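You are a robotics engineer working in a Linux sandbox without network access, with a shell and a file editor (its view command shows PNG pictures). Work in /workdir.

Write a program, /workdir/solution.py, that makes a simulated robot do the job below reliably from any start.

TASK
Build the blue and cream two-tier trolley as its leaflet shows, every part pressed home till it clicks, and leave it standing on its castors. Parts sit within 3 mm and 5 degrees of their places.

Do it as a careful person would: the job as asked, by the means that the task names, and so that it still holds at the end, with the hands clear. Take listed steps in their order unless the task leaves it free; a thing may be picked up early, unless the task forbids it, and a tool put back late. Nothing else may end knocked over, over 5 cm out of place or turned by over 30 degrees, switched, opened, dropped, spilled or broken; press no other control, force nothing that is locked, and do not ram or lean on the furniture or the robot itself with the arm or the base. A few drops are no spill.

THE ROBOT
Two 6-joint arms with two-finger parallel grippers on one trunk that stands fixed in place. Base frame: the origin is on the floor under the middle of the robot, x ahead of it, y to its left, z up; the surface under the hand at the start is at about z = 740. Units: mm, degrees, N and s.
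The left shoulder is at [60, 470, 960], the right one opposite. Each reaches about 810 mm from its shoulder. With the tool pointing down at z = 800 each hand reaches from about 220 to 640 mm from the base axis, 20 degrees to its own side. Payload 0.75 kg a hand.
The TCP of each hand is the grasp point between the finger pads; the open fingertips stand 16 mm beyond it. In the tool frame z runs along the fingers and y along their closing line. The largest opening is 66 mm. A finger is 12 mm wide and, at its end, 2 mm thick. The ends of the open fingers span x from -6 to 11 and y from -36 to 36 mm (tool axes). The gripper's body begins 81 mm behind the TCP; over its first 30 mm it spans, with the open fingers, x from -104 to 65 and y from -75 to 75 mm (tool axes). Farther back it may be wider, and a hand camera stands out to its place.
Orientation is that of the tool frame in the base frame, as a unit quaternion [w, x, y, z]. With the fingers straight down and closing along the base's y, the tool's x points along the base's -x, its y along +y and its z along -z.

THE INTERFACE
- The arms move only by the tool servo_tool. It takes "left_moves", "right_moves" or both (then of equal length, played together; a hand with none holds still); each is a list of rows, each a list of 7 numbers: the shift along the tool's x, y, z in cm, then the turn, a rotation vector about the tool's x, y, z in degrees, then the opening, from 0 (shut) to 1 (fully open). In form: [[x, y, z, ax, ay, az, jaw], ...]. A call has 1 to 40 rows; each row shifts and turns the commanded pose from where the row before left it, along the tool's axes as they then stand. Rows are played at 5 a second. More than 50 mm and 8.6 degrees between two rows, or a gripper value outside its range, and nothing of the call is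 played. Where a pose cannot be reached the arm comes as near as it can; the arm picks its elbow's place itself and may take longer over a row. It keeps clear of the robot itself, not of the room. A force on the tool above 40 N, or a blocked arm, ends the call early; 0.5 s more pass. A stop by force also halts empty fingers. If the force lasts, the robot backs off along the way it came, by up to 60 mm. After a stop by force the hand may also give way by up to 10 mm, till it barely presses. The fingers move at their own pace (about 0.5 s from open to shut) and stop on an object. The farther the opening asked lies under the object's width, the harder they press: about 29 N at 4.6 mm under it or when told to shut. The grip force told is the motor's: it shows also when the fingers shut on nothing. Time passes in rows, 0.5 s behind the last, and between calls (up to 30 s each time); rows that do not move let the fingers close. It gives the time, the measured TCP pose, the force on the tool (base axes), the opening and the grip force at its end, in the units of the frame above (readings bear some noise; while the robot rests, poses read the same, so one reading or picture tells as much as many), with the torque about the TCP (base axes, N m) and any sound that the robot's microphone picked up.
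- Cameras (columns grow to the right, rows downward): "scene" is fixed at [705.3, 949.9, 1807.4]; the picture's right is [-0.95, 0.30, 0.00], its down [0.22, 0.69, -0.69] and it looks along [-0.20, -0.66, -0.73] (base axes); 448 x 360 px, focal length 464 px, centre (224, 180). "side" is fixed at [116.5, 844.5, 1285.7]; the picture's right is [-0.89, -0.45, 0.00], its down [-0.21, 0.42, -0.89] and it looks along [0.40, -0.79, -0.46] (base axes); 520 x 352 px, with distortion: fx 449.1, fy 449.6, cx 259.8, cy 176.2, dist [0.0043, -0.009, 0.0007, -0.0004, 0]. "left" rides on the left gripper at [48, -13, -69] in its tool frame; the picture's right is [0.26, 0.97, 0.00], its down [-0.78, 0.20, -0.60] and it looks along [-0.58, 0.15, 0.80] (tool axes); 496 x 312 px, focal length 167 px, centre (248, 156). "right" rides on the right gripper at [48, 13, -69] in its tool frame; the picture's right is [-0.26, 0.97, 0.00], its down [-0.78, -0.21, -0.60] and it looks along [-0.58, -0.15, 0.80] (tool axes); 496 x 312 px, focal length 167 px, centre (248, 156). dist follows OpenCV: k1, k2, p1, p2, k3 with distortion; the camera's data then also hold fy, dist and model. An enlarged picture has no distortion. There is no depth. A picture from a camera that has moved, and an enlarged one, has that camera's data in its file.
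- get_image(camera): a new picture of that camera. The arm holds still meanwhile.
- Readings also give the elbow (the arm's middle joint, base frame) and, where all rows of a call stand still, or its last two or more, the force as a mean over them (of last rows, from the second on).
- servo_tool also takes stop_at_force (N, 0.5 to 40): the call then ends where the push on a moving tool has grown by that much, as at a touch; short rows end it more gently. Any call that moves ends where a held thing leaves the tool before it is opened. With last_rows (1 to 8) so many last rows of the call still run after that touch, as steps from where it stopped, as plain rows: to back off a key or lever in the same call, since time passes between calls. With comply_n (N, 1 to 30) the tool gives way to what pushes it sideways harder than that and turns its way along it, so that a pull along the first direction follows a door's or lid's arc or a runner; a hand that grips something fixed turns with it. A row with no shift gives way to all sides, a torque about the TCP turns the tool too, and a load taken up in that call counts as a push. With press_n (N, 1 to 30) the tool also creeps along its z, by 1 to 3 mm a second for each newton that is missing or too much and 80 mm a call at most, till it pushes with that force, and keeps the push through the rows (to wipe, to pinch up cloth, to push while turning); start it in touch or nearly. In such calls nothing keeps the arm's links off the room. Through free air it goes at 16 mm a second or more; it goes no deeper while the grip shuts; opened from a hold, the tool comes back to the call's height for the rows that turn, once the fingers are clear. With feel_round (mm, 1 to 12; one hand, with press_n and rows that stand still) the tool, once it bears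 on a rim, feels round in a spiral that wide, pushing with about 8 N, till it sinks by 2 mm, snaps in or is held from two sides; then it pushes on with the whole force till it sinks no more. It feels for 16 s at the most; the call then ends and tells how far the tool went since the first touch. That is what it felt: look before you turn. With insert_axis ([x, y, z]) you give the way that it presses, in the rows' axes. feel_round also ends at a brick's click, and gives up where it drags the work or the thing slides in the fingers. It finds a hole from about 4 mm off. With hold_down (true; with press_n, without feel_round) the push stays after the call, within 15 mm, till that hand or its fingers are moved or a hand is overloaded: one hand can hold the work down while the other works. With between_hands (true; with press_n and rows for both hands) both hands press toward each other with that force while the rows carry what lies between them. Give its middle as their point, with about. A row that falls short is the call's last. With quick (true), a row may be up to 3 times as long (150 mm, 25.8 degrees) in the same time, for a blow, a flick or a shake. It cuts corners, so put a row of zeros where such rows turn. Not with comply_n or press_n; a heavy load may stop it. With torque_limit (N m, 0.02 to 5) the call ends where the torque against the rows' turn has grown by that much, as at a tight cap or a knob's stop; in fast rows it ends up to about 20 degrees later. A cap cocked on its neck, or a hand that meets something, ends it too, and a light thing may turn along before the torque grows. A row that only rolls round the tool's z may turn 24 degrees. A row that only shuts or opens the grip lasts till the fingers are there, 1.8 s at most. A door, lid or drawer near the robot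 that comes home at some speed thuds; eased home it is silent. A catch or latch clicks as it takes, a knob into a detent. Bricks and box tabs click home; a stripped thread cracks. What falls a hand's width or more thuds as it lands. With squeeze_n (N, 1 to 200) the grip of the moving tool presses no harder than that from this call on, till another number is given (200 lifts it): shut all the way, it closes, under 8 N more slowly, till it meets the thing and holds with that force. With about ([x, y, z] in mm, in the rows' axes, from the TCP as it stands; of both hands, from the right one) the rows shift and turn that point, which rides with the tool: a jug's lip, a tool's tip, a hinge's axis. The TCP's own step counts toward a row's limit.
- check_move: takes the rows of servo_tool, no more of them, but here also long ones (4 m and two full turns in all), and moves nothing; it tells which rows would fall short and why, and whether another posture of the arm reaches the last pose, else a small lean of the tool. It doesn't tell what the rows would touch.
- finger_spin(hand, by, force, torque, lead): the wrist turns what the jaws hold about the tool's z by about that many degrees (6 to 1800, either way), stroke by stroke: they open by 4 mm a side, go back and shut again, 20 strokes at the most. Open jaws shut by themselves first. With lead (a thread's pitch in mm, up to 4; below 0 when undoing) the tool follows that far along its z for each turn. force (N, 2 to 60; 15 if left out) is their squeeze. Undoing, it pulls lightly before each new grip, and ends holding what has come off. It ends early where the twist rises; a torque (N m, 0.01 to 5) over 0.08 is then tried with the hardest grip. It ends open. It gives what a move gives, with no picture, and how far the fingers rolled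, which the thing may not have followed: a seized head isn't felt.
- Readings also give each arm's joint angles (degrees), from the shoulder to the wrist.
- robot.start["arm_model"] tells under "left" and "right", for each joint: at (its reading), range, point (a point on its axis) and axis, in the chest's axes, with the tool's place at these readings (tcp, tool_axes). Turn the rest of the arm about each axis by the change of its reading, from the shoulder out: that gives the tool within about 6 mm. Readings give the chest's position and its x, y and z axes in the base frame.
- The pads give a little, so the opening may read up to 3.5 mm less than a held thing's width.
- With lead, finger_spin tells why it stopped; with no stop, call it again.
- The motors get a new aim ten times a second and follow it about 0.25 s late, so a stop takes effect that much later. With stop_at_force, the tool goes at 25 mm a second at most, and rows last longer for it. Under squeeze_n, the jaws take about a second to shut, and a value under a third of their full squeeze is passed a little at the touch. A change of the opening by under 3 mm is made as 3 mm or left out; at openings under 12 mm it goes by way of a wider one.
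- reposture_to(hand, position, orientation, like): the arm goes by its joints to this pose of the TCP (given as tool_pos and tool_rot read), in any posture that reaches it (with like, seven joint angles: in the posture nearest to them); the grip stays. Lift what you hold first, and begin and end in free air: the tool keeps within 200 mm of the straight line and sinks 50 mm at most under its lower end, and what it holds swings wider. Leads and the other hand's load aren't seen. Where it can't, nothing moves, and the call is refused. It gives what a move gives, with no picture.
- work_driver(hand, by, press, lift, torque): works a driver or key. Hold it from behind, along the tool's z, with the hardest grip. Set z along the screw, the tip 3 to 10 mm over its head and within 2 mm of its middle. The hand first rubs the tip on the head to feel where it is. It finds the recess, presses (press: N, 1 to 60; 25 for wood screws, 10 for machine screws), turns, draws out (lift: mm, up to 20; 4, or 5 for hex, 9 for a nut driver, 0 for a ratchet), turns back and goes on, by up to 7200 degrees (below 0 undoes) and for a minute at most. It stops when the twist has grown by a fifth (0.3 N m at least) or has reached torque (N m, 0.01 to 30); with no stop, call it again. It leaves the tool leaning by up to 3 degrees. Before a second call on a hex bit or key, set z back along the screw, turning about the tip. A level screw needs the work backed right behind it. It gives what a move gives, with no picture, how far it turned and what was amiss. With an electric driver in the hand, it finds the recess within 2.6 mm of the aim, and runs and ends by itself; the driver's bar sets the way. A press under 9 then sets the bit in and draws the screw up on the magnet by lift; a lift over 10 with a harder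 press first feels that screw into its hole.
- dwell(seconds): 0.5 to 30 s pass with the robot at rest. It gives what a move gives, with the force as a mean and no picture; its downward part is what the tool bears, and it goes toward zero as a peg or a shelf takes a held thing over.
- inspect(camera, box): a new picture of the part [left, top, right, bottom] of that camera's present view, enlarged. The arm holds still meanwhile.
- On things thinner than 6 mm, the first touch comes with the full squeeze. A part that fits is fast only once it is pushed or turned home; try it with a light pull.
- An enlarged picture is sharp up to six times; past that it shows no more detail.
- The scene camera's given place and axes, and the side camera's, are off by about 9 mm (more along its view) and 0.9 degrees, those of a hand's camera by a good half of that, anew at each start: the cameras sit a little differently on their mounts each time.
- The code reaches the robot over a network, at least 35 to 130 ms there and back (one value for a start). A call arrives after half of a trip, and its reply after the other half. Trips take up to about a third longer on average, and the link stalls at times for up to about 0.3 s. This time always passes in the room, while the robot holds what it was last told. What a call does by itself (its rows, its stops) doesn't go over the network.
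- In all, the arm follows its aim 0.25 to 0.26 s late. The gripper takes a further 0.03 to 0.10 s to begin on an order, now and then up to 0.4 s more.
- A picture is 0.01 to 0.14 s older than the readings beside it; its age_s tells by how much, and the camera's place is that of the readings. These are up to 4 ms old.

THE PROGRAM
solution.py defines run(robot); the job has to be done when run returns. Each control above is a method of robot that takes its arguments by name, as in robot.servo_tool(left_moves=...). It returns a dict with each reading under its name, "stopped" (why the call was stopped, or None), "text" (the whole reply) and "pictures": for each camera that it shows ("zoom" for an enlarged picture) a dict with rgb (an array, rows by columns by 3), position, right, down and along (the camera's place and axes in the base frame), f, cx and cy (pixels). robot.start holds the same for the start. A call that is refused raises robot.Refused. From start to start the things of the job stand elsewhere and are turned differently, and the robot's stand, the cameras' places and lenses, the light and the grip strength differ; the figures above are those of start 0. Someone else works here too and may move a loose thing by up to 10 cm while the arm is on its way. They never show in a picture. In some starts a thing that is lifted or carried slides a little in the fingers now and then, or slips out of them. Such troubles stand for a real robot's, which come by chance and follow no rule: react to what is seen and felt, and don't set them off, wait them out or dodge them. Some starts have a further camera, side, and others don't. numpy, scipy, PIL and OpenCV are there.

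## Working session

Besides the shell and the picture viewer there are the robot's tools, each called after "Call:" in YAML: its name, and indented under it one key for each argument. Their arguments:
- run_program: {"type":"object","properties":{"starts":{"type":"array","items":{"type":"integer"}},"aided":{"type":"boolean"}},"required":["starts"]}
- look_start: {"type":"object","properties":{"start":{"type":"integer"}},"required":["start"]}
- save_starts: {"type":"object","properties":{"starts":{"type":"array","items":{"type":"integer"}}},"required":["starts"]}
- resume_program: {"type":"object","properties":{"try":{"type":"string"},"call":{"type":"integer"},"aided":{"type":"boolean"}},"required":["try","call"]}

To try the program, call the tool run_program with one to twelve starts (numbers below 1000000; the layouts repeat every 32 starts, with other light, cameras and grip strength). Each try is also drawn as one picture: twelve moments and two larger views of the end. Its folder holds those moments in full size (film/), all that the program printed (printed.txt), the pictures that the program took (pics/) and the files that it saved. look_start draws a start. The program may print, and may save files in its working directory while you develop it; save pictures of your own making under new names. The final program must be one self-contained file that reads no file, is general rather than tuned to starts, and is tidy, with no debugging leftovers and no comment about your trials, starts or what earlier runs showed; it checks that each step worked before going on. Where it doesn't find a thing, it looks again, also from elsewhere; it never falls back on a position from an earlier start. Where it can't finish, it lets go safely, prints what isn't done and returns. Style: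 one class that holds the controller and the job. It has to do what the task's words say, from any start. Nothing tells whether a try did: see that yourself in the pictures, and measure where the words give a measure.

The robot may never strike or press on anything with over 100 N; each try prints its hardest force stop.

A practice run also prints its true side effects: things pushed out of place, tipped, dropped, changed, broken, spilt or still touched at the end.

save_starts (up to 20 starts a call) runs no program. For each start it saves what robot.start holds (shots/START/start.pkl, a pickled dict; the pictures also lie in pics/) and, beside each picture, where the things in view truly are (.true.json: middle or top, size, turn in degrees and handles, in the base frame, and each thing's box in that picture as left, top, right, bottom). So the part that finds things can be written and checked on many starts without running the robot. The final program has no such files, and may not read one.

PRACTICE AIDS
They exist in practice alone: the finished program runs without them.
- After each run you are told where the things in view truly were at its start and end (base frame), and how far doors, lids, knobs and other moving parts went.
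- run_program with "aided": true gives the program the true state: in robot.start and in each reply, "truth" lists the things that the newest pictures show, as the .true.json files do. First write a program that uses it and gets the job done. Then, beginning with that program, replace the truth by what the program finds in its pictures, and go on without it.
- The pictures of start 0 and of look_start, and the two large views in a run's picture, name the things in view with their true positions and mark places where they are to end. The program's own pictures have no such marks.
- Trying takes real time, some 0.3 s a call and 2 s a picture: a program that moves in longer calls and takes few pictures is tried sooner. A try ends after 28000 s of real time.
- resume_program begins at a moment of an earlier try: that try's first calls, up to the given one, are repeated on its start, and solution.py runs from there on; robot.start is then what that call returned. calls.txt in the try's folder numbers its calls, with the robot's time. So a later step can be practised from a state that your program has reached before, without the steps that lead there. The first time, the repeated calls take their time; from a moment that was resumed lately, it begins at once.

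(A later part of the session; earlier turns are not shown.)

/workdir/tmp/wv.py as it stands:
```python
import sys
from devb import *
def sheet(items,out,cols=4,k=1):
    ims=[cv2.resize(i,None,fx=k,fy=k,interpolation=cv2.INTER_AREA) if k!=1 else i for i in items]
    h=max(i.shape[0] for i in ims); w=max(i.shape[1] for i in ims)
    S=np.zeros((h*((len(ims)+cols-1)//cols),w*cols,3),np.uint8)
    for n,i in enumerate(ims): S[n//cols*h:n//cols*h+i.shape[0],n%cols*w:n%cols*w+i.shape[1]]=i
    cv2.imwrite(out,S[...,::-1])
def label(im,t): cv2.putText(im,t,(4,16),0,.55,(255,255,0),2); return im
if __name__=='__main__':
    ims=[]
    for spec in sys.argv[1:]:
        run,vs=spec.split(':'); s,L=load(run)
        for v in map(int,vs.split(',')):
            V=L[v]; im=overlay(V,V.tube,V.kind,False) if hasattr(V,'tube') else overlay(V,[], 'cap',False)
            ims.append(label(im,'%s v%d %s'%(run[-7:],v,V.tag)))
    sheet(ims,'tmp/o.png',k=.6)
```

Call:
run_program:
  starts: [28,29,30,31,22,52,53,55]

```text
start 28: the program ran to its end; ended at 768 s after 624 calls; force stops 0; side effects: none; picture: runs/062_start28/film.png
truly, at the start (base frame, mm): blue trolley tray middle [450.0, -90.0, 757.0], turned -90.0 degrees; blue castor middle [303.0, 59.0, 749.0], turned -145.0 degrees; blue castor middle [292.0, 374.0, 749.0], turned -64.0 degrees; blue castor middle [331.0, 43.0, 752.0], turned 126.0 degrees; blue castor middle [369.0, 114.0, 749.0], turned -22.0 degrees; cream tube middle [512.0, 315.0, 762.0], turned -94.0 degrees; cream tube middle [509.0, 270.0, 762.0], turned -94.0 degrees; cream tube middle [505.0, 225.0, 762.0], turned -94.0 degrees; cream tube middle [502.0, 181.0, 762.0], turned -94.0 degrees; cream trolley tray middle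 [427.0, -487.0, 757.0], turned 134.0 degrees; blue end cap middle [356.0, 154.0, 749.0], turned -23.0 degrees; blue end cap middle [337.0, -286.0, 749.0], turned 18.0 degrees; blue end cap middle [565.0, -60.0, 749.0], turned -5.0 degrees; blue end cap middle [522.0, -289.0, 749.0], turned 169.0 degrees; first blue castor wheel middle [327.0, 74.0, 756.0], turned to -11.0 degrees (shut 0.0, open 360.0); first blue castor swivel middle [322.0, 71.0, 755.0], turned to -2.3 degrees (shut 0.0, open 360.0)
truly, at the end (base frame, mm): blue trolley tray middle [338.0, -124.0, 764.0], turned -127.0 degrees; blue castor middle [303.0, 59.0, 749.0], turned -145.0 degrees; blue castor middle [292.0, 374.0, 749.0], turned -64.0 degrees; blue castor middle [383.0, 302.0, 752.0], turned -23.0 degrees; blue castor middle [369.0, 114.0, 749.0], turned -22.0 degrees; cream tube middle [512.0, 315.0, 762.0], turned -94.0 degrees; cream tube middle [509.0, 270.0, 762.0], turned -94.0 degrees; cream tube middle [505.0, 225.0, 762.0], turned -94.0 degrees; cream tube middle [502.0, 181.0, 762.0], turned -94.0 degrees; cream trolley tray middle [427.0, -487.0, 757.0], turned 134.0 degrees; blue end cap middle [356.0, 154.0, 749.0], turned -23.0 degrees; blue end cap middle [343.0, -304.0, 749.0], turned -89.0 degrees; blue end cap middle [565.0, -60.0, 749.0], turned -5.0 degrees; blue end cap middle [522.0, -289.0, 749.0], turned 169.0 degrees; second blue castor wheel middle [280.0, 399.0, 756.0], turned to -2.9 degrees (shut 0.0, open 360.0); second blue castor swivel middle [282.0, 393.0, 755.0], turned to 0.0 degrees (shut 0.0, open 360.0)
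truly, parts that move: first blue castor wheel turns from 0 (shut) to 360 (open) degrees: -11 at the start, -11 to -11 on the way, -11 at the end; first blue castor swivel turns from 0 (shut) to 360 (open) degrees: -2.3 at the start, -2.3 to -2.3 on the way, -2.3 at the end; third blue castor wheel turns from 0 (shut) to 360 (open) degrees: 3 at the start, -7.4 to 3.7 on the way, -7.4 at the end; third blue castor swivel turns from 0 (shut) to 360 (open) degrees: 0.2 at the start, -78.1 to 0.2 on the way, -22.5 at the end; fourth blue castor wheel turns from 0 (shut) to 360 (open) degrees: -2.8 at the start, -2.8 to -2.8 on the way, -2.8 at the end; fourth blue castor swivel turns from 0 (shut) to 360 (open) degrees: 0.3 at the start, 0.3 to 0.3 on the way, 0.3 at the end; second blue castor swivel turns from 0 (shut) to 360 (open) degrees: 0 at the start, 0 to 0 on the way, 0 at the end; second blue castor wheel turns from 0 (shut) to 360 (open) degrees: -2.9 at the start, -2.9 to -2.9 on the way, -2.9 at the end
Trouble: the blue tray is not to be seen.
Trouble: the trolley is not to be seen standing.
Trouble: the trolley is not to be seen standing.
Trouble: the trolley is not to be seen standing.
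Trouble: the trolley is not to be seen standing.
Trouble: the trolley is not to be seen standing.
Trouble: the trolley is not to be seen standing.
Not done: castor 1, castor 2, making room, castor 3, castor 4, turning over, tube 1, tube 2, tube 3, tube 4, the cream tray, pressing it home, cap 1, cap 2, cap 3, cap 4, the last check.

start 29: the program ran to its end; ended at 3327 s after 2722 calls; force stops 0; side effects: none; picture: runs/062_start29/film.png
truly, at the start (base frame, mm): blue trolley tray middle [500.0, -40.0, 757.0], turned -90.0 degrees; blue castor middle [435.0, 264.0, 747.0], turned -67.0 degrees; blue castor middle [411.0, 157.0, 752.0], turned 134.0 degrees; blue castor middle [397.0, 421.0, 749.0], turned 162.0 degrees; blue castor middle [370.0, -110.0, 749.0], turned 84.0 degrees; cream tube middle [520.0, 336.0, 762.0], turned -91.0 degrees; cream tube middle [520.0, 291.0, 762.0], turned -91.0 degrees; cream tube middle [522.0, 244.0, 762.0], turned -91.0 degrees; cream tube middle [518.0, 201.0, 762.0], turned -91.0 degrees; cream trolley tray middle [448.0, -388.0, 757.0], turned 122.0 degrees; blue end cap middle [618.0, -12.0, 749.0], turned 76.0 degrees; blue end cap middle [372.0, 58.0, 749.0], turned -63.0 degrees; blue end cap middle [531.0, 143.0, 749.0], turned 68.0 degrees; blue end cap middle [349.0, 108.0, 749.0], turned 74.0 degrees; first blue castor wheel middle [414.0, 248.0, 759.0], turned to 27.2 degrees (shut 0.0, open 360.0); first blue castor swivel middle [418.0, 251.0, 756.0], turned to -0.3 degrees (shut 0.0, open 360.0)
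truly, at the end (base frame, mm): blue trolley tray middle [449.0, -27.0, 792.0], turned -87.0 degrees; blue castor middle [536.0, -162.0, 781.0], turned -180.0 degrees; cream tube middle [362.0, 109.0, 883.0], turned 168.0 degrees; cream tube middle [521.0, 118.0, 883.0], turned -151.0 degrees; cream tube middle [378.0, -171.0, 883.0], turned -157.0 degrees; cream tube middle [536.0, -162.0, 883.0], turned -144.0 degrees; cream trolley tray middle [449.0, -27.0, 974.0], turned -87.0 degrees; blue end cap middle [618.0, -12.0, 749.0], turned 76.0 degrees; blue end cap middle [536.0, -162.0, 993.0], turned 26.0 degrees; blue end cap middle [377.0, -171.0, 993.0], turned 169.0 degrees; blue end cap middle [521.0, 118.0, 993.0], turned 123.0 degrees; castor block middle [345.0, 270.0, 751.0], turned -90.0 degrees; first blue castor swivel middle [374.0, -165.0, 760.0], turned to 197.8 degrees (shut 0.0, open 360.0); first blue castor wheel middle [373.0, -164.0, 753.0], turned to 689.0 degrees (shut 0.0, open 360.0); tube rest middle [519.0, 269.0, 751.0], turned -91.0 degrees
truly, parts that move: first blue castor wheel turns from 0 (shut) to 360 (open) degrees: 27.2 at the start, 26.9 to 689 on the way, 689 at the end; first blue castor swivel turns from 0 (shut) to 360 (open) degrees: -0.3 at the start, -15.3 to 199.5 on the way, 197.8 at the end; second blue castor wheel turns from 0 (shut) to 360 (open) degrees: 16.4 at the start, -72.5 to 23 on the way, -72.5 at the end; second blue castor swivel turns from 0 (shut) to 360 (open) degrees: -2.2 at the start, -83.9 to -1.5 on the way, -48.9 at the end; fourth blue castor wheel turns from 0 (shut) to 360 (open) degrees: -2.8 at the start, -115.8 to -2.1 on the way, -106.8 at the end; fourth blue castor swivel turns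 from 0 (shut) to 360 (open) degrees: 0.3 at the start, -16.3 to 28.9 on the way, 28.9 at the end; third blue castor swivel turns from 0 (shut) to 360 (open) degrees: 0 at the start, -30 to 3.7 on the way, -19.7 at the end; third blue castor wheel turns from 0 (shut) to 360 (open) degrees: -2.9 at the start, -67.4 to -2.6 on the way, -27.7 at the end
Trouble: no further cap is to be found.
Trouble: no further cap is to be found.
Trouble: no further cap is to be found.
Trouble: no further cap is to be found.
Trouble: no further cap is to be found.
Trouble: no further cap is to be found.
Trouble: no further cap is to be found.
Not done: cap 4, the last check.

start 30: the program ran to its end; ended at 1687 s after 1196 calls; force stops 0; side effects: none; picture: runs/062_start30/film.png
truly, at the start (base frame, mm): blue trolley tray middle [550.0, 10.0, 757.0], turned -90.0 degrees; blue castor middle [616.0, 219.0, 749.0], turned -146.0 degrees; blue castor middle [494.0, 341.0, 749.0], turned -16.0 degrees; blue castor middle [328.0, 333.0, 749.0], turned -83.0 degrees; blue castor middle [416.0, 159.0, 749.0], turned 69.0 degrees; cream tube middle [616.0, 423.0, 762.0], turned -86.0 degrees; cream tube middle [619.0, 378.0, 762.0], turned -86.0 degrees; cream tube middle [622.0, 334.0, 762.0], turned -86.0 degrees; cream tube middle [625.0, 289.0, 762.0], turned -86.0 degrees; cream trolley tray middle [672.0, -378.0, 757.0], turned 27.0 degrees; blue end cap middle [422.0, 9.0, 749.0], turned 60.0 degrees; blue end cap middle [429.0, -72.0, 749.0], turned -126.0 degrees; blue end cap middle [591.0, -191.0, 749.0], turned -153.0 degrees; blue end cap middle [359.0, 109.0, 749.0], turned 15.0 degrees; fourth blue castor wheel middle [406.0, 132.0,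 756.0], turned to -2.8 degrees (shut 0.0, open 360.0); fourth blue castor swivel middle [408.0, 138.0, 755.0], turned to 0.3 degrees (shut 0.0, open 360.0)
truly, at the end (base frame, mm): blue trolley tray middle [493.0, -1.0, 792.0], turned -93.0 degrees; blue castor middle [421.0, 143.0, 781.0], turned -25.0 degrees; blue castor middle [407.0, -137.0, 781.0], turned 41.0 degrees; blue castor middle [566.0, -145.0, 781.0], turned 178.0 degrees; blue castor middle [580.0, 134.0, 781.0], turned 177.0 degrees; cream tube middle [421.0, 143.0, 883.0], turned -8.0 degrees; cream tube middle [580.0, 134.0, 883.0], turned 23.0 degrees; cream tube middle [407.0, -137.0, 883.0], turned 104.0 degrees; cream tube middle [566.0, -145.0, 883.0], turned 127.0 degrees; cream trolley tray middle [493.0, -1.0, 974.0], turned 87.0 degrees; blue end cap middle [421.0, 143.0, 993.0], turned 35.0 degrees; blue end cap middle [566.0, -145.0, 993.0], turned -79.0 degrees; blue end cap middle [407.0, -137.0, 993.0], turned -76.0 degrees; blue end cap middle [580.0, 134.0, 993.0], turned 135.0 degrees; castor block middle [395.0, 320.0, 751.0], turned -90.0 degrees; first blue castor swivel middle [415.0, 140.0, 760.0], turned to -51.1 degrees (shut 0.0, open 360.0)
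truly, parts that move: fourth blue castor wheel turns from 0 (shut) to 360 (open) degrees: -2.8 at the start, -106.6 to 30.4 on the way, -106.6 at the end; fourth blue castor swivel turns from 0 (shut) to 360 (open) degrees: 0.3 at the start, -11.8 to 8.2 on the way, 0.9 at the end; third blue castor swivel turns from 0 (shut) to 360 (open) degrees: 0.3 at the start, -27.4 to 0.7 on the way, -23.7 at the end; first blue castor swivel turns from 0 (shut) to 360 (open) degrees: 0 at the start, -51.1 to 5.8 on the way, -51.1 at the end; first blue castor wheel turns from 0 (shut) to 360 (open) degrees: -3.5 at the start, -92.8 to 410.8 on the way, 403.7 at the end; third blue castor wheel turns from 0 (shut) to 360 (open) degrees: -1.9 at the start, -134.1 to -1.8 on the way, -127.3 at the end; second blue castor wheel turns from 0 (shut) to 360 (open) degrees: -1.9 at the start, -208.3 to -1.7 on the way, -208.3 at the end; second blue castor swivel turns from 0 (shut) to 360 (open) degrees: 0.3 at the start, -172.6 to 10.6 on the way, -172.6 at the end
The trolley is built.

start 31: the program ran to its end; ended at 2092 s after 1476 calls; force stops 0; side effects: none; picture: runs/062_start31/film.png
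truly, at the start (base frame, mm): blue trolley tray middle [500.0, 10.0, 757.0], turned -90.0 degrees; blue castor middle [283.0, 474.0, 749.0], turned 13.0 degrees; blue castor middle [398.0, 331.0, 752.0], turned -14.0 degrees; blue castor middle [309.0, 130.0, 752.0], turned 135.0 degrees; blue castor middle [441.0, 376.0, 752.0], turned 161.0 degrees; cream tube middle [566.0, 425.0, 762.0], turned -109.0 degrees; cream tube middle [551.0, 383.0, 762.0], turned -109.0 degrees; cream tube middle [539.0, 338.0, 762.0], turned -110.0 degrees; cream tube middle [521.0, 298.0, 762.0], turned -109.0 degrees; cream trolley tray middle [469.0, -408.0, 757.0], turned 30.0 degrees; blue end cap middle [429.0, -221.0, 749.0], turned -148.0 degrees; blue end cap middle [385.0, 1.0, 749.0], turned 78.0 degrees; blue end cap middle [287.0, 197.0, 749.0], turned -47.0 degrees; blue end cap middle [369.0, 177.0, 749.0], turned -61.0 degrees; third blue castor swivel middle [298.0, 111.0, 752.0], turned to 0.4 degrees (shut 0.0, open 360.0); third blue castor wheel middle [295.0, 105.0, 752.0], turned to 3.5 degrees (shut 0.0, open 360.0)
truly, at the end (base frame, mm): blue trolley tray middle [452.0, 4.0, 792.0], turned -87.0 degrees; blue castor middle [538.0, -132.0, 781.0], turned -177.0 degrees; blue castor middle [524.0, 148.0, 781.0], turned 121.0 degrees; blue castor middle [380.0, -140.0, 781.0], turned 5.0 degrees; cream tube middle [365.0, 140.0, 883.0], turned -32.0 degrees; cream tube middle [524.0, 148.0, 883.0], turned 12.0 degrees; cream tube middle [380.0, -140.0, 883.0], turned -42.0 degrees; cream tube middle [538.0, -132.0, 883.0], turned -123.0 degrees; cream trolley tray middle [452.0, 4.0, 974.0], turned -87.0 degrees; blue end cap middle [379.0, -140.0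, 993.0], turned -147.0 degrees; blue end cap middle [538.0, -132.0, 993.0], turned -54.0 degrees; blue end cap middle [524.0, 148.0, 993.0], turned 84.0 degrees; blue end cap middle [365.0, 140.0, 993.0], turned -122.0 degrees; castor block middle [345.0, 320.0, 751.0], turned -90.0 degrees; tube rest middle [544.0, 363.0, 751.0], turned -109.0 degrees; second blue castor swivel middle [359.0, 140.0, 760.0], turned to 236.7 degrees (shut 0.0, open 360.0)
truly, parts that move: third blue castor swivel turns from 0 (shut) to 360 (open) degrees: 0.4 at the start, -76 to 0.4 on the way, -43.5 at the end; third blue castor wheel turns from 0 (shut) to 360 (open) degrees: 3.5 at the start, -73.1 to 4.2 on the way, -61.4 at the end; second blue castor wheel turns from 0 (shut) to 360 (open) degrees: -3.7 at the start, -35 to 248.2 on the way, 247.7 at the end; second blue castor swivel turns from 0 (shut) to 360 (open) degrees: 0.3 at the start, -74.2 to 248.5 on the way, 236.7 at the end; fourth blue castor wheel turns from 0 (shut) to 360 (open) degrees: -17 at the start, -142.1 to -17 on the way, -142.1 at the end; fourth blue castor swivel turns from 0 (shut) to 360 (open) degrees: 1.2 at the start, -197.2 to 4 on the way, -191.3 at the end; first blue castor wheel turns from 0 (shut) to 360 (open) degrees: -3.5 at the start, -81.9 to -3.2 on the way, -72.9 at the end; first blue castor swivel turns from 0 (shut) to 360 (open) degrees: 0 at the start, -22.5 to 1.1 on the way, -1.9 at the end
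Trouble: the castor slipped or met something.
The trolley is built.

start 22: the program ran to its end; ended at 1694 s after 1231 calls; force stops 0; side effects: none; picture: runs/062_start22/film.png
truly, at the start (base frame, mm): blue trolley tray middle [500.0, -40.0, 757.0], turned -90.0 degrees; blue castor middle [317.0, 79.0, 749.0], turned -69.0 degrees; blue castor middle [294.0, 410.0, 749.0], turned 19.0 degrees; blue castor middle [385.0, -60.0, 752.0], turned -17.0 degrees; cream tube middle [574.0, 338.0, 762.0], turned -83.0 degrees; cream tube middle [579.0, 293.0, 762.0], turned -83.0 degrees; cream tube middle [584.0, 248.0, 762.0], turned -83.0 degrees; cream tube middle [589.0, 203.0, 762.0], turned -83.0 degrees; cream trolley tray middle [521.0, -429.0, 757.0], turned -8.0 degrees; blue end cap middle [391.0, -257.0, 749.0], turned 173.0 degrees; blue end cap middle [419.0, 145.0, 749.0], turned -43.0 degrees; blue end cap middle [447.0, -256.0, 749.0], turned 71.0 degrees; blue end cap middle [344.0, -263.0, 749.0], turned -164.0 degrees; second blue castor wheel middle [307.0, 106.0, 756.0], turned to -1.9 degrees (shut 0.0, open 360.0); second blue castor swivel middle [309.0, 100.0, 755.0], turned to 0.3 degrees (shut 0.0, open 360.0); castor block middle [345.0, 270.0, 751.0], turned -90.0 degrees
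truly, at the end (base frame, mm): blue trolley tray middle [451.0, -27.0, 792.0], turned -86.0 degrees; blue castor middle [361.0, 107.0, 781.0], turned -71.0 degrees; cream tube middle [361.0, 107.0, 883.0], turned -18.0 degrees; cream tube middle [519.0, 119.0, 883.0], turned 53.0 degrees; cream tube middle [383.0, -173.0, 883.0], turned -177.0 degrees; cream tube middle [541.0, -160.0, 883.0], turned 160.0 degrees; cream trolley tray middle [451.0, -27.0, 974.0], turned -86.0 degrees; blue end cap middle [383.0, -173.0, 993.0], turned -49.0 degrees; blue end cap middle [519.0, 119.0, 993.0], turned 24.0 degrees; blue end cap middle [361.0, 107.0, 993.0], turned 126.0 degrees; blue end cap middle [541.0, -160.0, 993.0], turned -83.0 degrees; castor block middle [345.0, 270.0, 751.0], turned -90.0 degrees; first blue castor swivel middle [389.0, -171.0, 759.0], turned to 8.5 degrees (shut 0.0, open 360.0); first blue castor wheel middle [391.0, -171.0, 753.0], turned to -197.2 degrees (shut 0.0, open 360.0)
truly, parts that move: second blue castor wheel turns from 0 (shut) to 360 (open) degrees: -1.9 at the start, -227.8 to 12.2 on the way, -227.8 at the end; second blue castor swivel turns from 0 (shut) to 360 (open) degrees: 0.3 at the start, -44.8 to 138.2 on the way, 138.2 at the end; fourth blue castor swivel turns from 0 (shut) to 360 (open) degrees: 1.1 at the start, 1.1 to 116 on the way, 113.3 at the end; fourth blue castor wheel turns from 0 (shut) to 360 (open) degrees: 22.8 at the start, -82.3 to 25.4 on the way, -63.8 at the end; third blue castor wheel turns from 0 (shut) to 360 (open) degrees: -1.9 at the start, -82.4 to -1.9 on the way, -61.7 at the end; first blue castor wheel turns from 0 (shut) to 360 (open) degrees: -3.5 at the start, -211.2 to -3.5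 on the way, -197.2 at the end; first blue castor swivel turns from 0 (shut) to 360 (open) degrees: 0 at the start, -1.7 to 28.8 on the way, 8.5 at the end; third blue castor swivel turns from 0 (shut) to 360 (open) degrees: 0.3 at the start, -16 to 2.4 on the way, 2.4 at the end
The trolley is built.

start 52: the program ran to its end; ended at 1772 s after 1274 calls; force stops 0; side effects: none; picture: runs/062_start52/film.png
truly, at the start (base frame, mm): blue trolley tray middle [550.0, 60.0, 757.0], turned -90.0 degrees; blue castor middle [338.0, 424.0, 749.0], turned -101.0 degrees; blue castor middle [434.0, 74.0, 749.0], turned 60.0 degrees; blue castor middle [408.0, 34.0, 750.0], turned 10.0 degrees; blue castor middle [332.0, 355.0, 749.0], turned 20.0 degrees; cream tube middle [559.0, 446.0, 762.0], turned -103.0 degrees; cream tube middle [549.0, 403.0, 762.0], turned -103.0 degrees; cream tube middle [540.0, 359.0, 762.0], turned -103.0 degrees; cream tube middle [530.0, 315.0, 762.0], turned -103.0 degrees; cream trolley tray middle [562.0, -388.0, 757.0], turned -179.0 degrees; blue end cap middle [376.0, -249.0, 749.0], turned 39.0 degrees; blue end cap middle [379.0, 186.0, 749.0], turned 57.0 degrees; blue end cap middle [357.0, -118.0, 749.0], turned -169.0 degrees; blue end cap middle [332.0, 173.0, 749.0], turned 135.0 degrees; third blue castor wheel middle [387.0, 31.0, 770.0], turned to -2.1 degrees (shut 0.0, open 360.0); third blue castor swivel middle [392.0, 32.0, 766.0], turned to -1.2 degrees (shut 0.0, open 360.0)
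truly, at the end (base frame, mm): blue trolley tray middle [495.0, 6.0, 792.0], turned -90.0 degrees; blue castor middle [416.0, -134.0, 781.0], turned 102.0 degrees; blue castor middle [573.0, 147.0, 781.0], turned -180.0 degrees; blue castor middle [575.0, -133.0, 781.0], turned -180.0 degrees; cream tube middle [414.0, 146.0, 883.0], turned -18.0 degrees; cream tube middle [573.0, 147.0, 883.0], turned -162.0 degrees; cream tube middle [416.0, -134.0, 883.0], turned 117.0 degrees; cream tube middle [575.0, -133.0, 883.0], turned -124.0 degrees; cream trolley tray middle [495.0, 6.0, 974.0], turned -90.0 degrees; blue end cap middle [575.0, -133.0, 993.0], turned -94.0 degrees; blue end cap middle [573.0, 147.0, 993.0], turned 63.0 degrees; blue end cap middle [416.0, -134.0, 993.0], turned 114.0 degrees; blue end cap middle [414.0, 146.0, 993.0], turned 104.0 degrees; castor block middle [395.0, 370.0, 751.0], turned -90.0 degrees; tube rest middle [545.0, 381.0, 751.0], turned -103.0 degrees; second blue castor swivel middle [418.0, 151.0, 760.0], turned to 61.5 degrees (shut 0.0, open 360.0)
truly, parts that move: third blue castor wheel turns from 0 (shut) to 360 (open) degrees: -2.1 at the start, -56.7 to 42.1 on the way, -50.8 at the end; third blue castor swivel turns from 0 (shut) to 360 (open) degrees: -1.2 at the start, -7.8 to 19.5 on the way, 19.5 at the end; fourth blue castor wheel turns from 0 (shut) to 360 (open) degrees: -4.3 at the start, -76.9 to -3.7 on the way, -61.8 at the end; first blue castor wheel turns from 0 (shut) to 360 (open) degrees: -3.5 at the start, -3.6 to 53.6 on the way, 14.6 at the end; second blue castor swivel turns from 0 (shut) to 360 (open) degrees: -0.3 at the start, -31 to 61.5 on the way, 61.5 at the end; second blue castor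 wheel turns from 0 (shut) to 360 (open) degrees: -3.6 at the start, -88.1 to 288.1 on the way, 286.3 at the end; fourth blue castor swivel turns from 0 (shut) to 360 (open) degrees: 0.3 at the start, -15 to 2.2 on the way, -10.4 at the end; first blue castor swivel turns from 0 (shut) to 360 (open) degrees: 0 at the start, -98.2 to 67.3 on the way, -93.5 at the end
The trolley is built.

start 53: the program ran to its end; ended at 2264 s after 1637 calls; force stops 1, the hardest at 40 N; side effects: trolley block tipped; trolley block was pushed out of place; picture: runs/062_start53/film.png
truly, at the start (base frame, mm): blue trolley tray middle [550.0, -90.0, 757.0], turned -90.0 degrees; blue castor middle [446.0, 118.0, 749.0], turned -76.0 degrees; blue castor middle [459.0, 367.0, 749.0], turned -118.0 degrees; blue castor middle [427.0, -142.0, 749.0], turned 37.0 degrees; blue castor middle [381.0, 84.0, 749.0], turned 4.0 degrees; cream tube middle [548.0, 282.0, 762.0], turned -77.0 degrees; cream tube middle [558.0, 238.0, 762.0], turned -77.0 degrees; cream tube middle [569.0, 194.0, 762.0], turned -77.0 degrees; cream tube middle [579.0, 151.0, 762.0], turned -77.0 degrees; cream trolley tray middle [537.0, -522.0, 757.0], turned -146.0 degrees; blue end cap middle [321.0, 111.0, 749.0], turned -172.0 degrees; blue end cap middle [431.0, 14.0, 749.0], turned 111.0 degrees; blue end cap middle [410.0, -263.0, 749.0], turned 142.0 degrees; blue end cap middle [341.0, 44.0, 749.0], turned 25.0 degrees; fourth blue castor wheel middle [353.0, 82.0, 756.0], turned to -2.8 degrees (shut 0.0, open 360.0); fourth blue castor swivel middle [359.0, 82.0, 755.0], turned to 0.3 degrees (shut 0.0, open 360.0)
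truly, at the end (base frame, mm): blue trolley tray middle [491.0, -74.0, 792.0], turned -89.0 degrees; blue castor middle [410.0, 64.0, 781.0], turned -14.0 degrees; blue castor middle [573.0, -213.0, 781.0], turned -180.0 degrees; blue castor middle [414.0, -216.0, 781.0], turned -179.0 degrees; cream tube middle [410.0, 64.0, 883.0], turned 131.0 degrees; cream tube middle [569.0, 67.0, 883.0], turned 5.0 degrees; cream tube middle [414.0, -216.0, 883.0], turned 108.0 degrees; cream tube middle [573.0, -213.0, 883.0], turned -161.0 degrees; cream trolley tray middle [491.0, -74.0, 974.0], turned -89.0 degrees; blue end cap middle [410.0, 64.0, 993.0], turned -178.0 degrees; blue end cap middle [414.0, -216.0, 993.0], turned -131.0 degrees; blue end cap middle [573.0, -213.0, 993.0], turned -94.0 degrees; blue end cap middle [569.0, 67.0, 993.0], turned 117.0 degrees; fourth blue castor swivel middle [420.0, -213.0, 759.0], turned to -18.7 degrees (shut 0.0, open 360.0); fourth blue castor wheel middle [422.0, -213.0, 753.0], turned to -197.5 degrees (shut 0.0, open 360.0); castor block middle [445.0, 226.0, 751.0], turned -86.0 degrees
truly, parts that move: fourth blue castor wheel turns from 0 (shut) to 360 (open) degrees: -2.8 at the start, -197.5 to 17.1 on the way, -197.5 at the end; fourth blue castor swivel turns from 0 (shut) to 360 (open) degrees: 0.3 at the start, -31.4 to 28 on the way, -18.7 at the end; second blue castor wheel turns from 0 (shut) to 360 (open) degrees: -1.9 at the start, -70.6 to -1.3 on the way, -70.6 at the end; second blue castor swivel turns from 0 (shut) to 360 (open) degrees: 0.3 at the start, -20.9 to 3.9 on the way, -12.1 at the end; third blue castor wheel turns from 0 (shut) to 360 (open) degrees: -5.3 at the start, -104.3 to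 -3.5 on the way, -104.3 at the end; first blue castor swivel turns from 0 (shut) to 360 (open) degrees: 0 at the start, -12.2 to 28.4 on the way, 20.2 at the end; first blue castor wheel turns from 0 (shut) to 360 (open) degrees: -3.5 at the start, -100.9 to 398.7 on the way, 398.7 at the end; third blue castor swivel turns from 0 (shut) to 360 (open) degrees: -0 at the start, -12.5 to 11.7 on the way, 9.4 at the end
Trouble: the cap has moved.
Trouble: the fingers met something.
Trouble: the castor has moved.
The trolley is built.

start 55: the program ran to its end; ended at 2504 s after 1827 calls; force stops 0; side effects: none; picture: runs/062_start55/film.png
truly, at the start (base frame, mm): blue trolley tray middle [501.0, 60.0, 757.0], turned -90.0 degrees; blue castor middle [448.0, 486.0, 749.0], turned 126.0 degrees; blue castor middle [286.0, 145.0, 749.0], turned 87.0 degrees; blue castor middle [363.0, 29.0, 749.0], turned 164.0 degrees; blue castor middle [650.0, 495.0, 749.0], turned 75.0 degrees; cream tube middle [535.0, 407.0, 762.0], turned -102.0 degrees; cream tube middle [525.0, 363.0, 762.0], turned -102.0 degrees; cream tube middle [516.0, 319.0, 762.0], turned -102.0 degrees; cream tube middle [506.0, 275.0, 762.0], turned -102.0 degrees; cream trolley tray middle [454.0, -335.0, 757.0], turned 88.0 degrees; blue end cap middle [365.0, 202.0, 749.0], turned 148.0 degrees; blue end cap middle [390.0, -136.0, 749.0], turned 42.0 degrees; blue end cap middle [533.0, -153.0, 749.0], turned 130.0 degrees; blue end cap middle [369.0, -44.0, 749.0], turned 80.0 degrees; second blue castor wheel middle [285.0, 116.0, 756.0], turned to -1.9 degrees (shut 0.0, open 360.0); second blue castor swivel middle [286.0, 123.0, 755.0], turned to 0.3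 degrees (shut 0.0, open 360.0)
truly, at the end (base frame, mm): blue trolley tray middle [438.0, 21.0, 792.0], turned -92.0 degrees; blue castor middle [364.0, 164.0, 781.0], turned -133.0 degrees; cream tube middle [364.0, 164.0, 883.0], turned 153.0 degrees; cream tube middle [523.0, 158.0, 883.0], turned -146.0 degrees; cream tube middle [354.0, -116.0, 883.0], turned -48.0 degrees; cream tube middle [513.0, -121.0, 883.0], turned -20.0 degrees; cream trolley tray middle [438.0, 21.0, 974.0], turned -92.0 degrees; blue end cap middle [364.0, 164.0, 993.0], turned 113.0 degrees; blue end cap middle [513.0, -121.0, 993.0], turned -83.0 degrees; blue end cap middle [354.0, -116.0, 993.0], turned 98.0 degrees; blue end cap middle [523.0, 158.0, 993.0], turned 61.0 degrees; castor block middle [345.0, 370.0, 751.0], turned -90.0 degrees; tube rest middle [520.0, 340.0, 751.0], turned -102.0 degrees; third blue castor swivel middle [359.0, 168.0, 760.0], turned to -93.2 degrees (shut 0.0, open 360.0); third blue castor wheel middle [357.0, 169.0, 753.0], turned to 720.6 degrees (shut 0.0, open 360.0)
truly, parts that move: second blue castor wheel turns from 0 (shut) to 360 (open) degrees: -1.9 at the start, -189.6 to 10.1 on the way, -188.3 at the end; second blue castor swivel turns from 0 (shut) to 360 (open) degrees: 0.3 at the start, -89.7 to 3.6 on the way, -6.6 at the end; third blue castor wheel turns from 0 (shut) to 360 (open) degrees: -4.8 at the start, -18.5 to 720.7 on the way, 720.6 at the end; third blue castor swivel turns from 0 (shut) to 360 (open) degrees: -1 at the start, -196.5 to -0.8 on the way, -93.2 at the end; first blue castor wheel turns from 0 (shut) to 360 (open) degrees: -3.5 at the start, -129.6 to -3 on the way, -129.5 at the end; first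 blue castor swivel turns from 0 (shut) to 360 (open) degrees: 0 at the start, -30.8 to 0 on the way, -26.2 at the end; fourth blue castor wheel turns from 0 (shut) to 360 (open) degrees: -2.8 at the start, -85.7 to 522.6 on the way, 516.6 at the end; fourth blue castor swivel turns from 0 (shut) to 360 (open) degrees: 0.3 at the start, -18.4 to 101.3 on the way, 101.3 at the end
Trouble: the load slipped out of the left hand.
Trouble: the fingers met something.
Trouble: a castor's socket can't be reached.
Trouble: a part could not be handed over.
The trolley is built.
```

```bash
cd /workdir; head -45 runs/062_start28/notes.txt | cut -c1-190
```

```text
[74 t80 v23] cal [10, 11] [ 7.37  3.68  4.    8.15 11.85 11.16] 21.14 [451.58 -96.09 774.  ]
[106 t116 v32] tray blue 129 [451.78 -95.79 774.11] [-0. -0. -1.] 89.66
[106 t116 v32] leaflet [604.48 -93.79 740.  ] -1.84 448.0 22
[109 t123 v33] tray cream 127 [ 425.8  -492.39  742.54] [ 0. -0.  1.] -46.1
[109 t123 v33] tube 0.78 [508. 176. 762.] -4
[109 t123 v33] tube 0.78 [510. 220. 762.] -6
[109 t123 v33] tube 0.75 [ 792.  -562.   746.2] -90
[109 t123 v33] tube 0.71 [514. 264. 762.] -6
[109 t123 v33] cap strip 0.21 [ 270. -136.  754.] 90
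[109 t123 v33] castor block 0.17 [298. 214. 762.] 90
[109 t123 v33] thing None [ 523.47 -295.52  750.  ] 348 103.02
[109 t123 v33] thing None [ 336.5  -290.93  750.  ] 320 56.9
[109 t123 v33] thing None [566.79 -67.18 750.  ] 304 101.64
[109 t123 v33] thing None [318.33  24.03 750.  ] 1224 39.22
[109 t123 v33] thing None [321.45  67.84 750.  ] 1132 35.38
[109 t123 v33] thing None [353.6  128.88 750.  ] 1484 73.91
[109 t123 v33] thing None [284.69 387.59 750.  ] 872 49.17
[109 t123 v33] table 204.0 404.0
[109 t123 v33] site [ 410.  -100.   775.1] 132.01
[109 t123 v33] MARK finding the parts 0
[119 t145 v36] examine castor True 1.69 [321.16  22.35 752.65] [-0.81 -0.59 -0.  ] [-0.  0.  1.]
[119 t145 v36] thing None [351.69 -49.4  750.  ] 2844 58.01
[129 t156 v39] examine castor True 1.75 [321.13  63.32 754.97] [0.72 0.43 0.54] [-0.5   0.87 -0.02]
[129 t156 v39] thing None [352.72  -9.35 750.  ] 1116 48.15
[129 t156 v39] thing None [357.76  25.46 750.  ] 164 81.94
[140 t171 v42] examine castor False 1.18 [353.78 -40.04 756.24] [0.18 0.76 0.62] [-0.98  0.13  0.12]
[151 t183 v45] examine castor False 1.26 [353.43 -35.56 754.67] [0.19 0.8  0.57] [-0.98  0.16  0.1 ]
[161 t196 v48] examine castor False 1.17 [354.95 -55.33 749.23] [ 0.01 -1.    0.03] [-0.08  0.03  1.  ]
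[173 t210 v51] examine castor False 1.21 [352.23 -19.   754.86] [0.06 0.8  0.59] [-0.97  0.2  -0.17]
[184 t223 v54] examine castor False 1.24 [352.34 -25.8  754.83] [0.07 0.82 0.57] [-0.97  0.2  -0.16]
[195 t235 v57] examine castor False 1.23 [352.7  -25.66 755.07] [0.09 0.8  0.6 ] [-0.98  0.17 -0.08]
[204 t246 v60] examine castor True 1.46 [321.28  22.46 754.24] [-0.81 -0.58 -0.03] [-0.03 -0.    1.  ]
[204 t246 v60] thing None [353.74 -25.65 750.  ] 2528 31.96
[214 t259 v63] examine castor False 1.34 [355.76   2.03 753.29] [-0.01 -0.75  0.66] [ 1.   -0.    0.01]
[223 t269 v66] examine castor False 1.25 [352.43 -21.69 757.46] [ 0.23 -0.83  0.52] [ 0.97  0.24 -0.04]
[235 t284 v69] examine castor False 1.25 [352.5  -25.98 756.26] [0.13 0.77 0.63] [-0.99  0.14  0.04]
[247 t298 v72] examine castor False 1.21 [352.28 -25.36 755.35] [0.08 0.78 0.62] [-0.98  0.17 -0.1 ]
[258 t311 v75] examine castor False 1.26 [353.2  -30.87 754.96] [0.12 0.78 0.61] [-0.99  0.16 -0.02]
[258 t311 v75] grasps [321.28  22.46 754.24] right [('left', 'disc', 74), ('right', 'disc', 72)]
[262 t317 v76] last look castor 0.63 0.72 72.17 [62.04 47.4  74.86  1.03 47.6  16.39]
[269 t327 v76] took disc [30.4]
[269 t327 v76] lift [7, 4, 4]
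[270 t330 v76] lay [ 539.  -380.   746.2] 100.0 -47.17 [ 13.45  42.77  83.69  -7.65  54.5  101.69]
[289 t353 v79] examine castor True 1.76 [ 538.3  -389.61  752.41] [-0.    1.   -0.01] [-0.01  0.01  1.  ]
[289 t353 v79] thing None [ 466.33 -271.16  750.  ] 220 39.55
```

View /workdir/runs/062_start28/film.png

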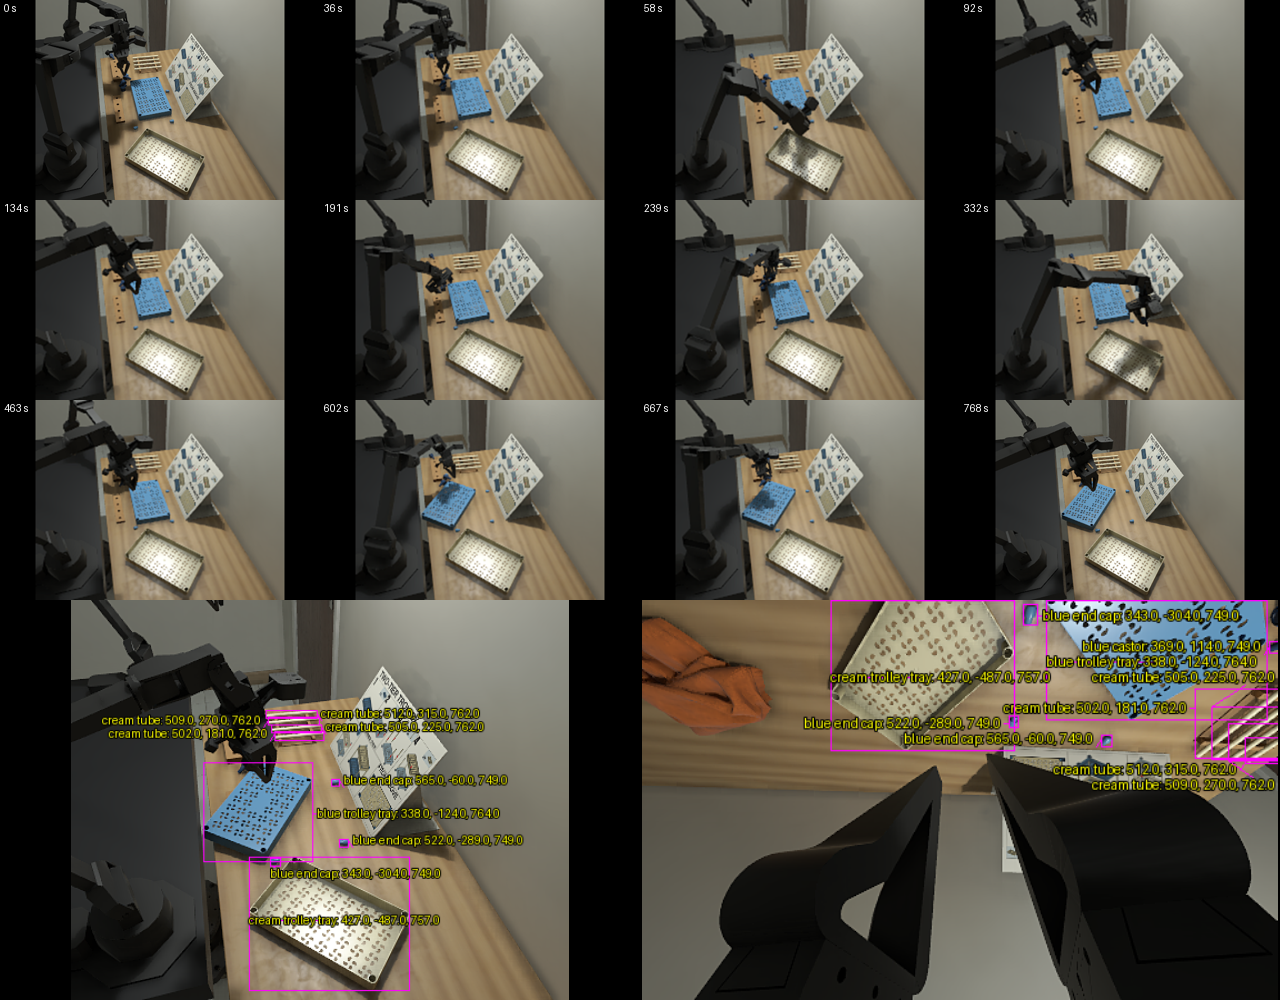

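```bash
cd /workdir; sed -n 46,110p runs/062_start28/notes.txt | cut -c1-170; ls runs/062_start28/film
```

```text
[289 t353 v79] grasps [ 538.3  -389.61  752.41] right [('right', 'stem', 3), ('right', 'disc', 66)]
[293 t359 v80] last look castor 0.93 0.98 33.74 [ 5.66 42.34 84.36  4.51 52.96 96.54]
[300 t370 v80] took stem [10.7]
[300 t370 v80] lift [0, 0, 0]
[301 t372 v80] lay [ 279.  -340.   746.2] -140.0 -42.34 [ 32.92  33.83 111.77   0.83  65.22  -3.56]
[318 t395 v83] examine castor True 1.78 [ 283.33 -341.78  755.61] [-0.6  -0.6   0.53] [ 0.72 -0.69  0.03]
[322 t402 v84] last look castor 0.84 0.97 10.91 [ 34.01  33.29 112.53  -1.32  63.45  -6.12]
[329 t412 v84] took stem [10.7]
[329 t412 v84] lift [0, 0, 0]
[330 t415 v84] meet [430.   0. 910.] [0.22 0.83 0.52] 13.4 [ 46.44  34.37  70.69  21.52  49.55 144.49]
[330 t415 v84] REFUSED reposture_to it found no way there; nothing moved [ 46.66  33.87   0.    69.61  21.8   49.26 144.75]
[336 t427 v84] taker 9.04 [-32.6   39.87  77.72 -64.05  63.81  13.44] [-0.13 -0.44 -0.44]
[337 t429 v84] handed 31.3 [-1.32 -4.31 -0.23] [ 0.08 -0.    0.78]
[340 t435 v84] insert castor 1 0 7.06 [ -54.88   44.64   72.52    3.54   64.12 -147.44]
[344 t442 v85] tray blue 126 [ 437.06 -120.52  774.09] [-0.  0. -1.] 88.83
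[354 t456 v87] watch castor 2 0.44 [ 3.61 -1.9   1.38] [-0.   4.5 -0. ]
[361 t469 v87] hooked [ -4.79   4.12 -11.82] 31.0
[363 t471 v87] push 9 [0, 0] [ 0.37 -1.07  1.14] [[3.9, -6.4, 12.0]]
[364 t473 v87] push 16 [0, 0] [ 0.3  -0.9   1.15] [[0.8, 0.6, 14.7]]
[365 t474 v87] push 22 [0, 0] [ 0.45 -0.77  1.07] [[4.7, -5.6, 23.7]]
[366 t475 v87] push 27 [0, 0] [-0.03 -0.84  0.78] [[1.8, -1.1, 27.0]]
[369 t480 v87] insert castor 1 0 10.06 [ -58.52   49.49   62.86    6.04   72.77 -151.91]
[373 t484 v88] tray blue 79 [ 340.11 -130.01  781.07] [-0.06  0.05 -1.  ] 52.93
[376 t487 v89] tray blue 61 [ 340.11 -130.13  781.29] [-0.07  0.05 -1.  ] 53.01
[379 t490 v90] tray blue 83 [ 339.83 -129.92  780.84] [-0.06  0.05 -1.  ] 52.99
[379 t490 v90] TROUBLE the blue tray is not to be seen
[382 t496 v90] lay [379.  300.  746.2] 60.0 -29.56 [ -7.34  34.55 111.66 -39.57  61.45 -39.58]
[392 t512 v91] tray blue 79 [ 339.98 -129.87  781.13] [-0.06  0.05 -1.  ] 52.94
[395 t515 v92] tray blue 66 [ 340.37 -129.61  780.85] [-0.06  0.05 -1.  ] 53.01
[398 t518 v93] tray blue 61 [ 339.78 -129.87  781.22] [-0.07  0.05 -1.  ] 52.91
[410 t532 v97] tray blue 108 [ 340.86 -129.75  781.48] [-0.06  0.05 -1.  ] 53.09
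[413 t535 v98] tray blue 65 [ 340.5  -130.07  781.2 ] [-0.06  0.05 -1.  ] 53.01
[416 t539 v99] tray blue 88 [ 340.2  -130.11  781.28] [-0.06  0.05 -1.  ] 53.0
[419 t542 v100] tray blue 129 [ 340.22 -129.99  780.89] [-0.07  0.05 -1.  ] 53.01
[422 t545 v101] tray blue 113 [ 340.3  -129.58  781.4 ] [-0.06  0.05 -1.  ] 53.05
[425 t548 v102] tray blue 126 [ 340.23 -129.85  781.13] [-0.07  0.05 -1.  ] 52.89
[425 t548 v102] TROUBLE the trolley is not to be seen standing
[431 t556 v103] tray blue 79 [ 340.27 -129.96  780.85] [-0.06  0.05 -1.  ] 53.01
[434 t558 v104] tray blue 65 [ 340.2  -130.06  781.08] [-0.06  0.05 -1.  ] 53.01
[437 t562 v105] tray blue 61 [ 340.07 -129.88  781.43] [-0.07  0.05 -1.  ] 52.95
[449 t575 v109] tray blue 110 [ 340.93 -129.8   781.37] [-0.06  0.05 -1.  ] 53.12
[452 t578 v110] tray blue 66 [ 340.   -129.84  781.13] [-0.07  0.05 -1.  ] 52.98
[455 t582 v111] tray blue 86 [ 340.07 -130.34  780.95] [-0.06  0.05 -1.  ] 53.0
[458 t585 v112] tray blue 129 [ 340.22 -129.71  781.01] [-0.06  0.05 -1.  ] 52.95
[461 t588 v113] tray blue 113 [ 340.27 -130.03  781.05] [-0.06  0.05 -1.  ] 52.96
[464 t591 v114] tray blue 126 [ 340.18 -129.77  780.93] [-0.06  0.05 -1.  ] 52.94
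[464 t591 v114] TROUBLE the trolley is not to be seen standing
[470 t599 v115] tray blue 77 [ 339.88 -130.22  780.99] [-0.06  0.05 -1.  ] 52.99
[473 t602 v116] tray blue 66 [ 340.32 -129.99  781.12] [-0.06  0.05 -1.  ] 52.99
[476 t605 v117] tray blue 61 [ 339.74 -130.23  781.38] [-0.07  0.05 -1.  ] 53.0
[488 t618 v121] tray blue 110 [ 340.83 -129.44  781.38] [-0.06  0.05 -1.  ] 53.05
[491 t621 v122] tray blue 112 [ 340.51 -129.99  781.09] [-0.07  0.05 -1.  ] 53.06
[494 t624 v123] tray blue 66 [ 339.99 -129.96  781.2 ] [-0.07  0.05 -1.  ] 52.92
[497 t628 v124] tray blue 107 [ 340.3  -129.5   780.98] [-0.06  0.05 -1.  ] 52.93
[500 t630 v125] tray blue 97 [ 340.29 -129.25  781.11] [-0.06  0.05 -1.  ] 53.01
[503 t633 v126] tray blue 92 [ 340.14 -130.04  781.02] [-0.07  0.05 -1.  ] 52.93
[503 t633 v126] TROUBLE the trolley is not to be seen standing
[509 t641 v127] tray blue 79 [ 340.03 -129.99  780.94] [-0.06  0.05 -1.  ] 52.96
[512 t643 v128] tray blue 66 [ 340.26 -129.8   781.14] [-0.06  0.05 -1.  ] 53.02
[515 t647 v129] tray blue 61 [ 340.03 -129.96  781.43] [-0.07  0.05 -1.  ] 52.97
[527 t660 v133] tray blue 110 [ 340.92 -129.77  781.45] [-0.06  0.05 -1.  ] 53.08
[530 t663 v134] tray blue 66 [ 339.97 -130.03  781.14] [-0.07  0.05 -1.  ] 53.07
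[533 t667 v135] tray blue 87 [ 340.12 -130.02  781.  ] [-0.06  0.05 -1.  ] 53.02
[536 t670 v136] tray blue 129 [ 339.82 -129.92  781.02] [-0.07  0.05 -1.  ] 53.01
[539 t673 v137] tray blue 113 [ 340.17 -129.9   781.2 ] [-0.06  0.05 -1.  ] 53.01
00_0s.png
01_36s.png
02_58s.png
03_92s.png
04_134s.png
05_191s.png
06_239s.png
07_332s.png
08_463s.png
09_602s.png
10_667s.png
11_768s.png
```

```bash
cd /workdir; ./py tmp/wv.py 062_start28:84,85,86,87,88,89,90,91; cat tmp/pl.py; ./py tmp/pl.py 062_start28 354 370 | cut -c1-220
```

```text
import sys
from devb import *
run,a,b=sys.argv[1],int(sys.argv[2]),int(sys.argv[3])
D=pickle.load(open('runs/'+run+'/log.pkl','rb')); s,L=load(run)
for n,tag,h,q0,c0,cs,q1,sense in D['plays']:
    if a<=n<=b:
        exp=q0+(cs[-1]-command_for(q1,sense))-(c0-command_for(q0,sense)) if c0 is not None else q0
        T=s.forward(h,q1)
        print(n,tag,h[0],len(cs),'tip',place(T,PAD).round(1),'q',q1.round(1),'resid',(cs[-1]-command_for(q1,sense)).round(2))
355 glide/settle l 16 tip [348.4  24.5 796.3] q [ -58.7   37.5   84.1    7.4   48.7 -154. ] resid [-0.02 -0.08  0.12 -0.01 -0.26 -0.02]
356 <genexpr>/creep l 2 tip [349.   22.9 805.2] q [ -58.8   36.5   84.1    7.4   49.1 -154. ] resid [-0.01 -0.07  0.17  0.06 -0.17 -0.07]
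357 <genexpr>/creep l 2 tip [349.4  22.5 806.5] q [ -58.7   36.4   84.1    7.4   49.1 -154. ] resid [-0.03  0.06  0.2   0.15  0.03 -0.13]
358 <genexpr>/creep l 2 tip [347.8  24.8 803.4] q [ -58.8   36.3   85.     7.5   48.3 -154. ] resid [-0.01  0.03  0.01  0.17 -0.   -0.21]
359 <genexpr>/creep l 2 tip [349.3  24.7 803.7] q [ -58.8   36.2   85.1    7.9   48.  -154.4] resid [-0.01 -0.04 -0.06 -0.12  0.06  0.04]
360 <genexpr>/creep l 2 tip [348.5  23.4 805.3] q [ -58.8   36.    85.1    7.5   47.8 -154.1] resid [ 0.01  0.06 -0.12 -0.03  0.17 -0.02]
361 insert/fit_castor l 24 tip [345.5  25.9 786.5] q [ -58.7   48.2   64.7    5.9   72.6 -151.9] resid [ 0.14  0.27 -0.62 -0.09  0.66 -0.02]
363 insert/fit_castor l 1 tip [345.7  25.1 784.4] q [ -58.6   48.    65.5    5.8   71.2 -151.9] resid [-0.09  1.67  0.76 -0.17  0.18 -0.25]
364 insert/fit_castor l 1 tip [345.6  25.3 784.4] q [ -58.6   47.9   65.7    5.8   71.1 -151.9] resid [-0.07  2.18  1.31 -0.48  0.1  -0.22]
365 insert/fit_castor l 1 tip [345.9  25.4 784.3] q [ -58.5   47.9   65.8    5.6   71.  -152. ] resid [-0.16  2.98  1.92 -0.55  0.02 -0.09]
366 insert/fit_castor l 1 tip [345.4  25.4 784.1] q [ -58.5   47.8   65.9    5.4   71.  -152. ] resid [-0.19  3.61  2.45 -0.58 -0.09 -0.09]
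369 glide/insert l 20 tip [344.9  26.5 830. ] q [ -58.5   44.1   63.7    5.4   77.2 -151.9] resid [ 0.01 -0.11 -0.35 -0.06  0.12  0.12]
```

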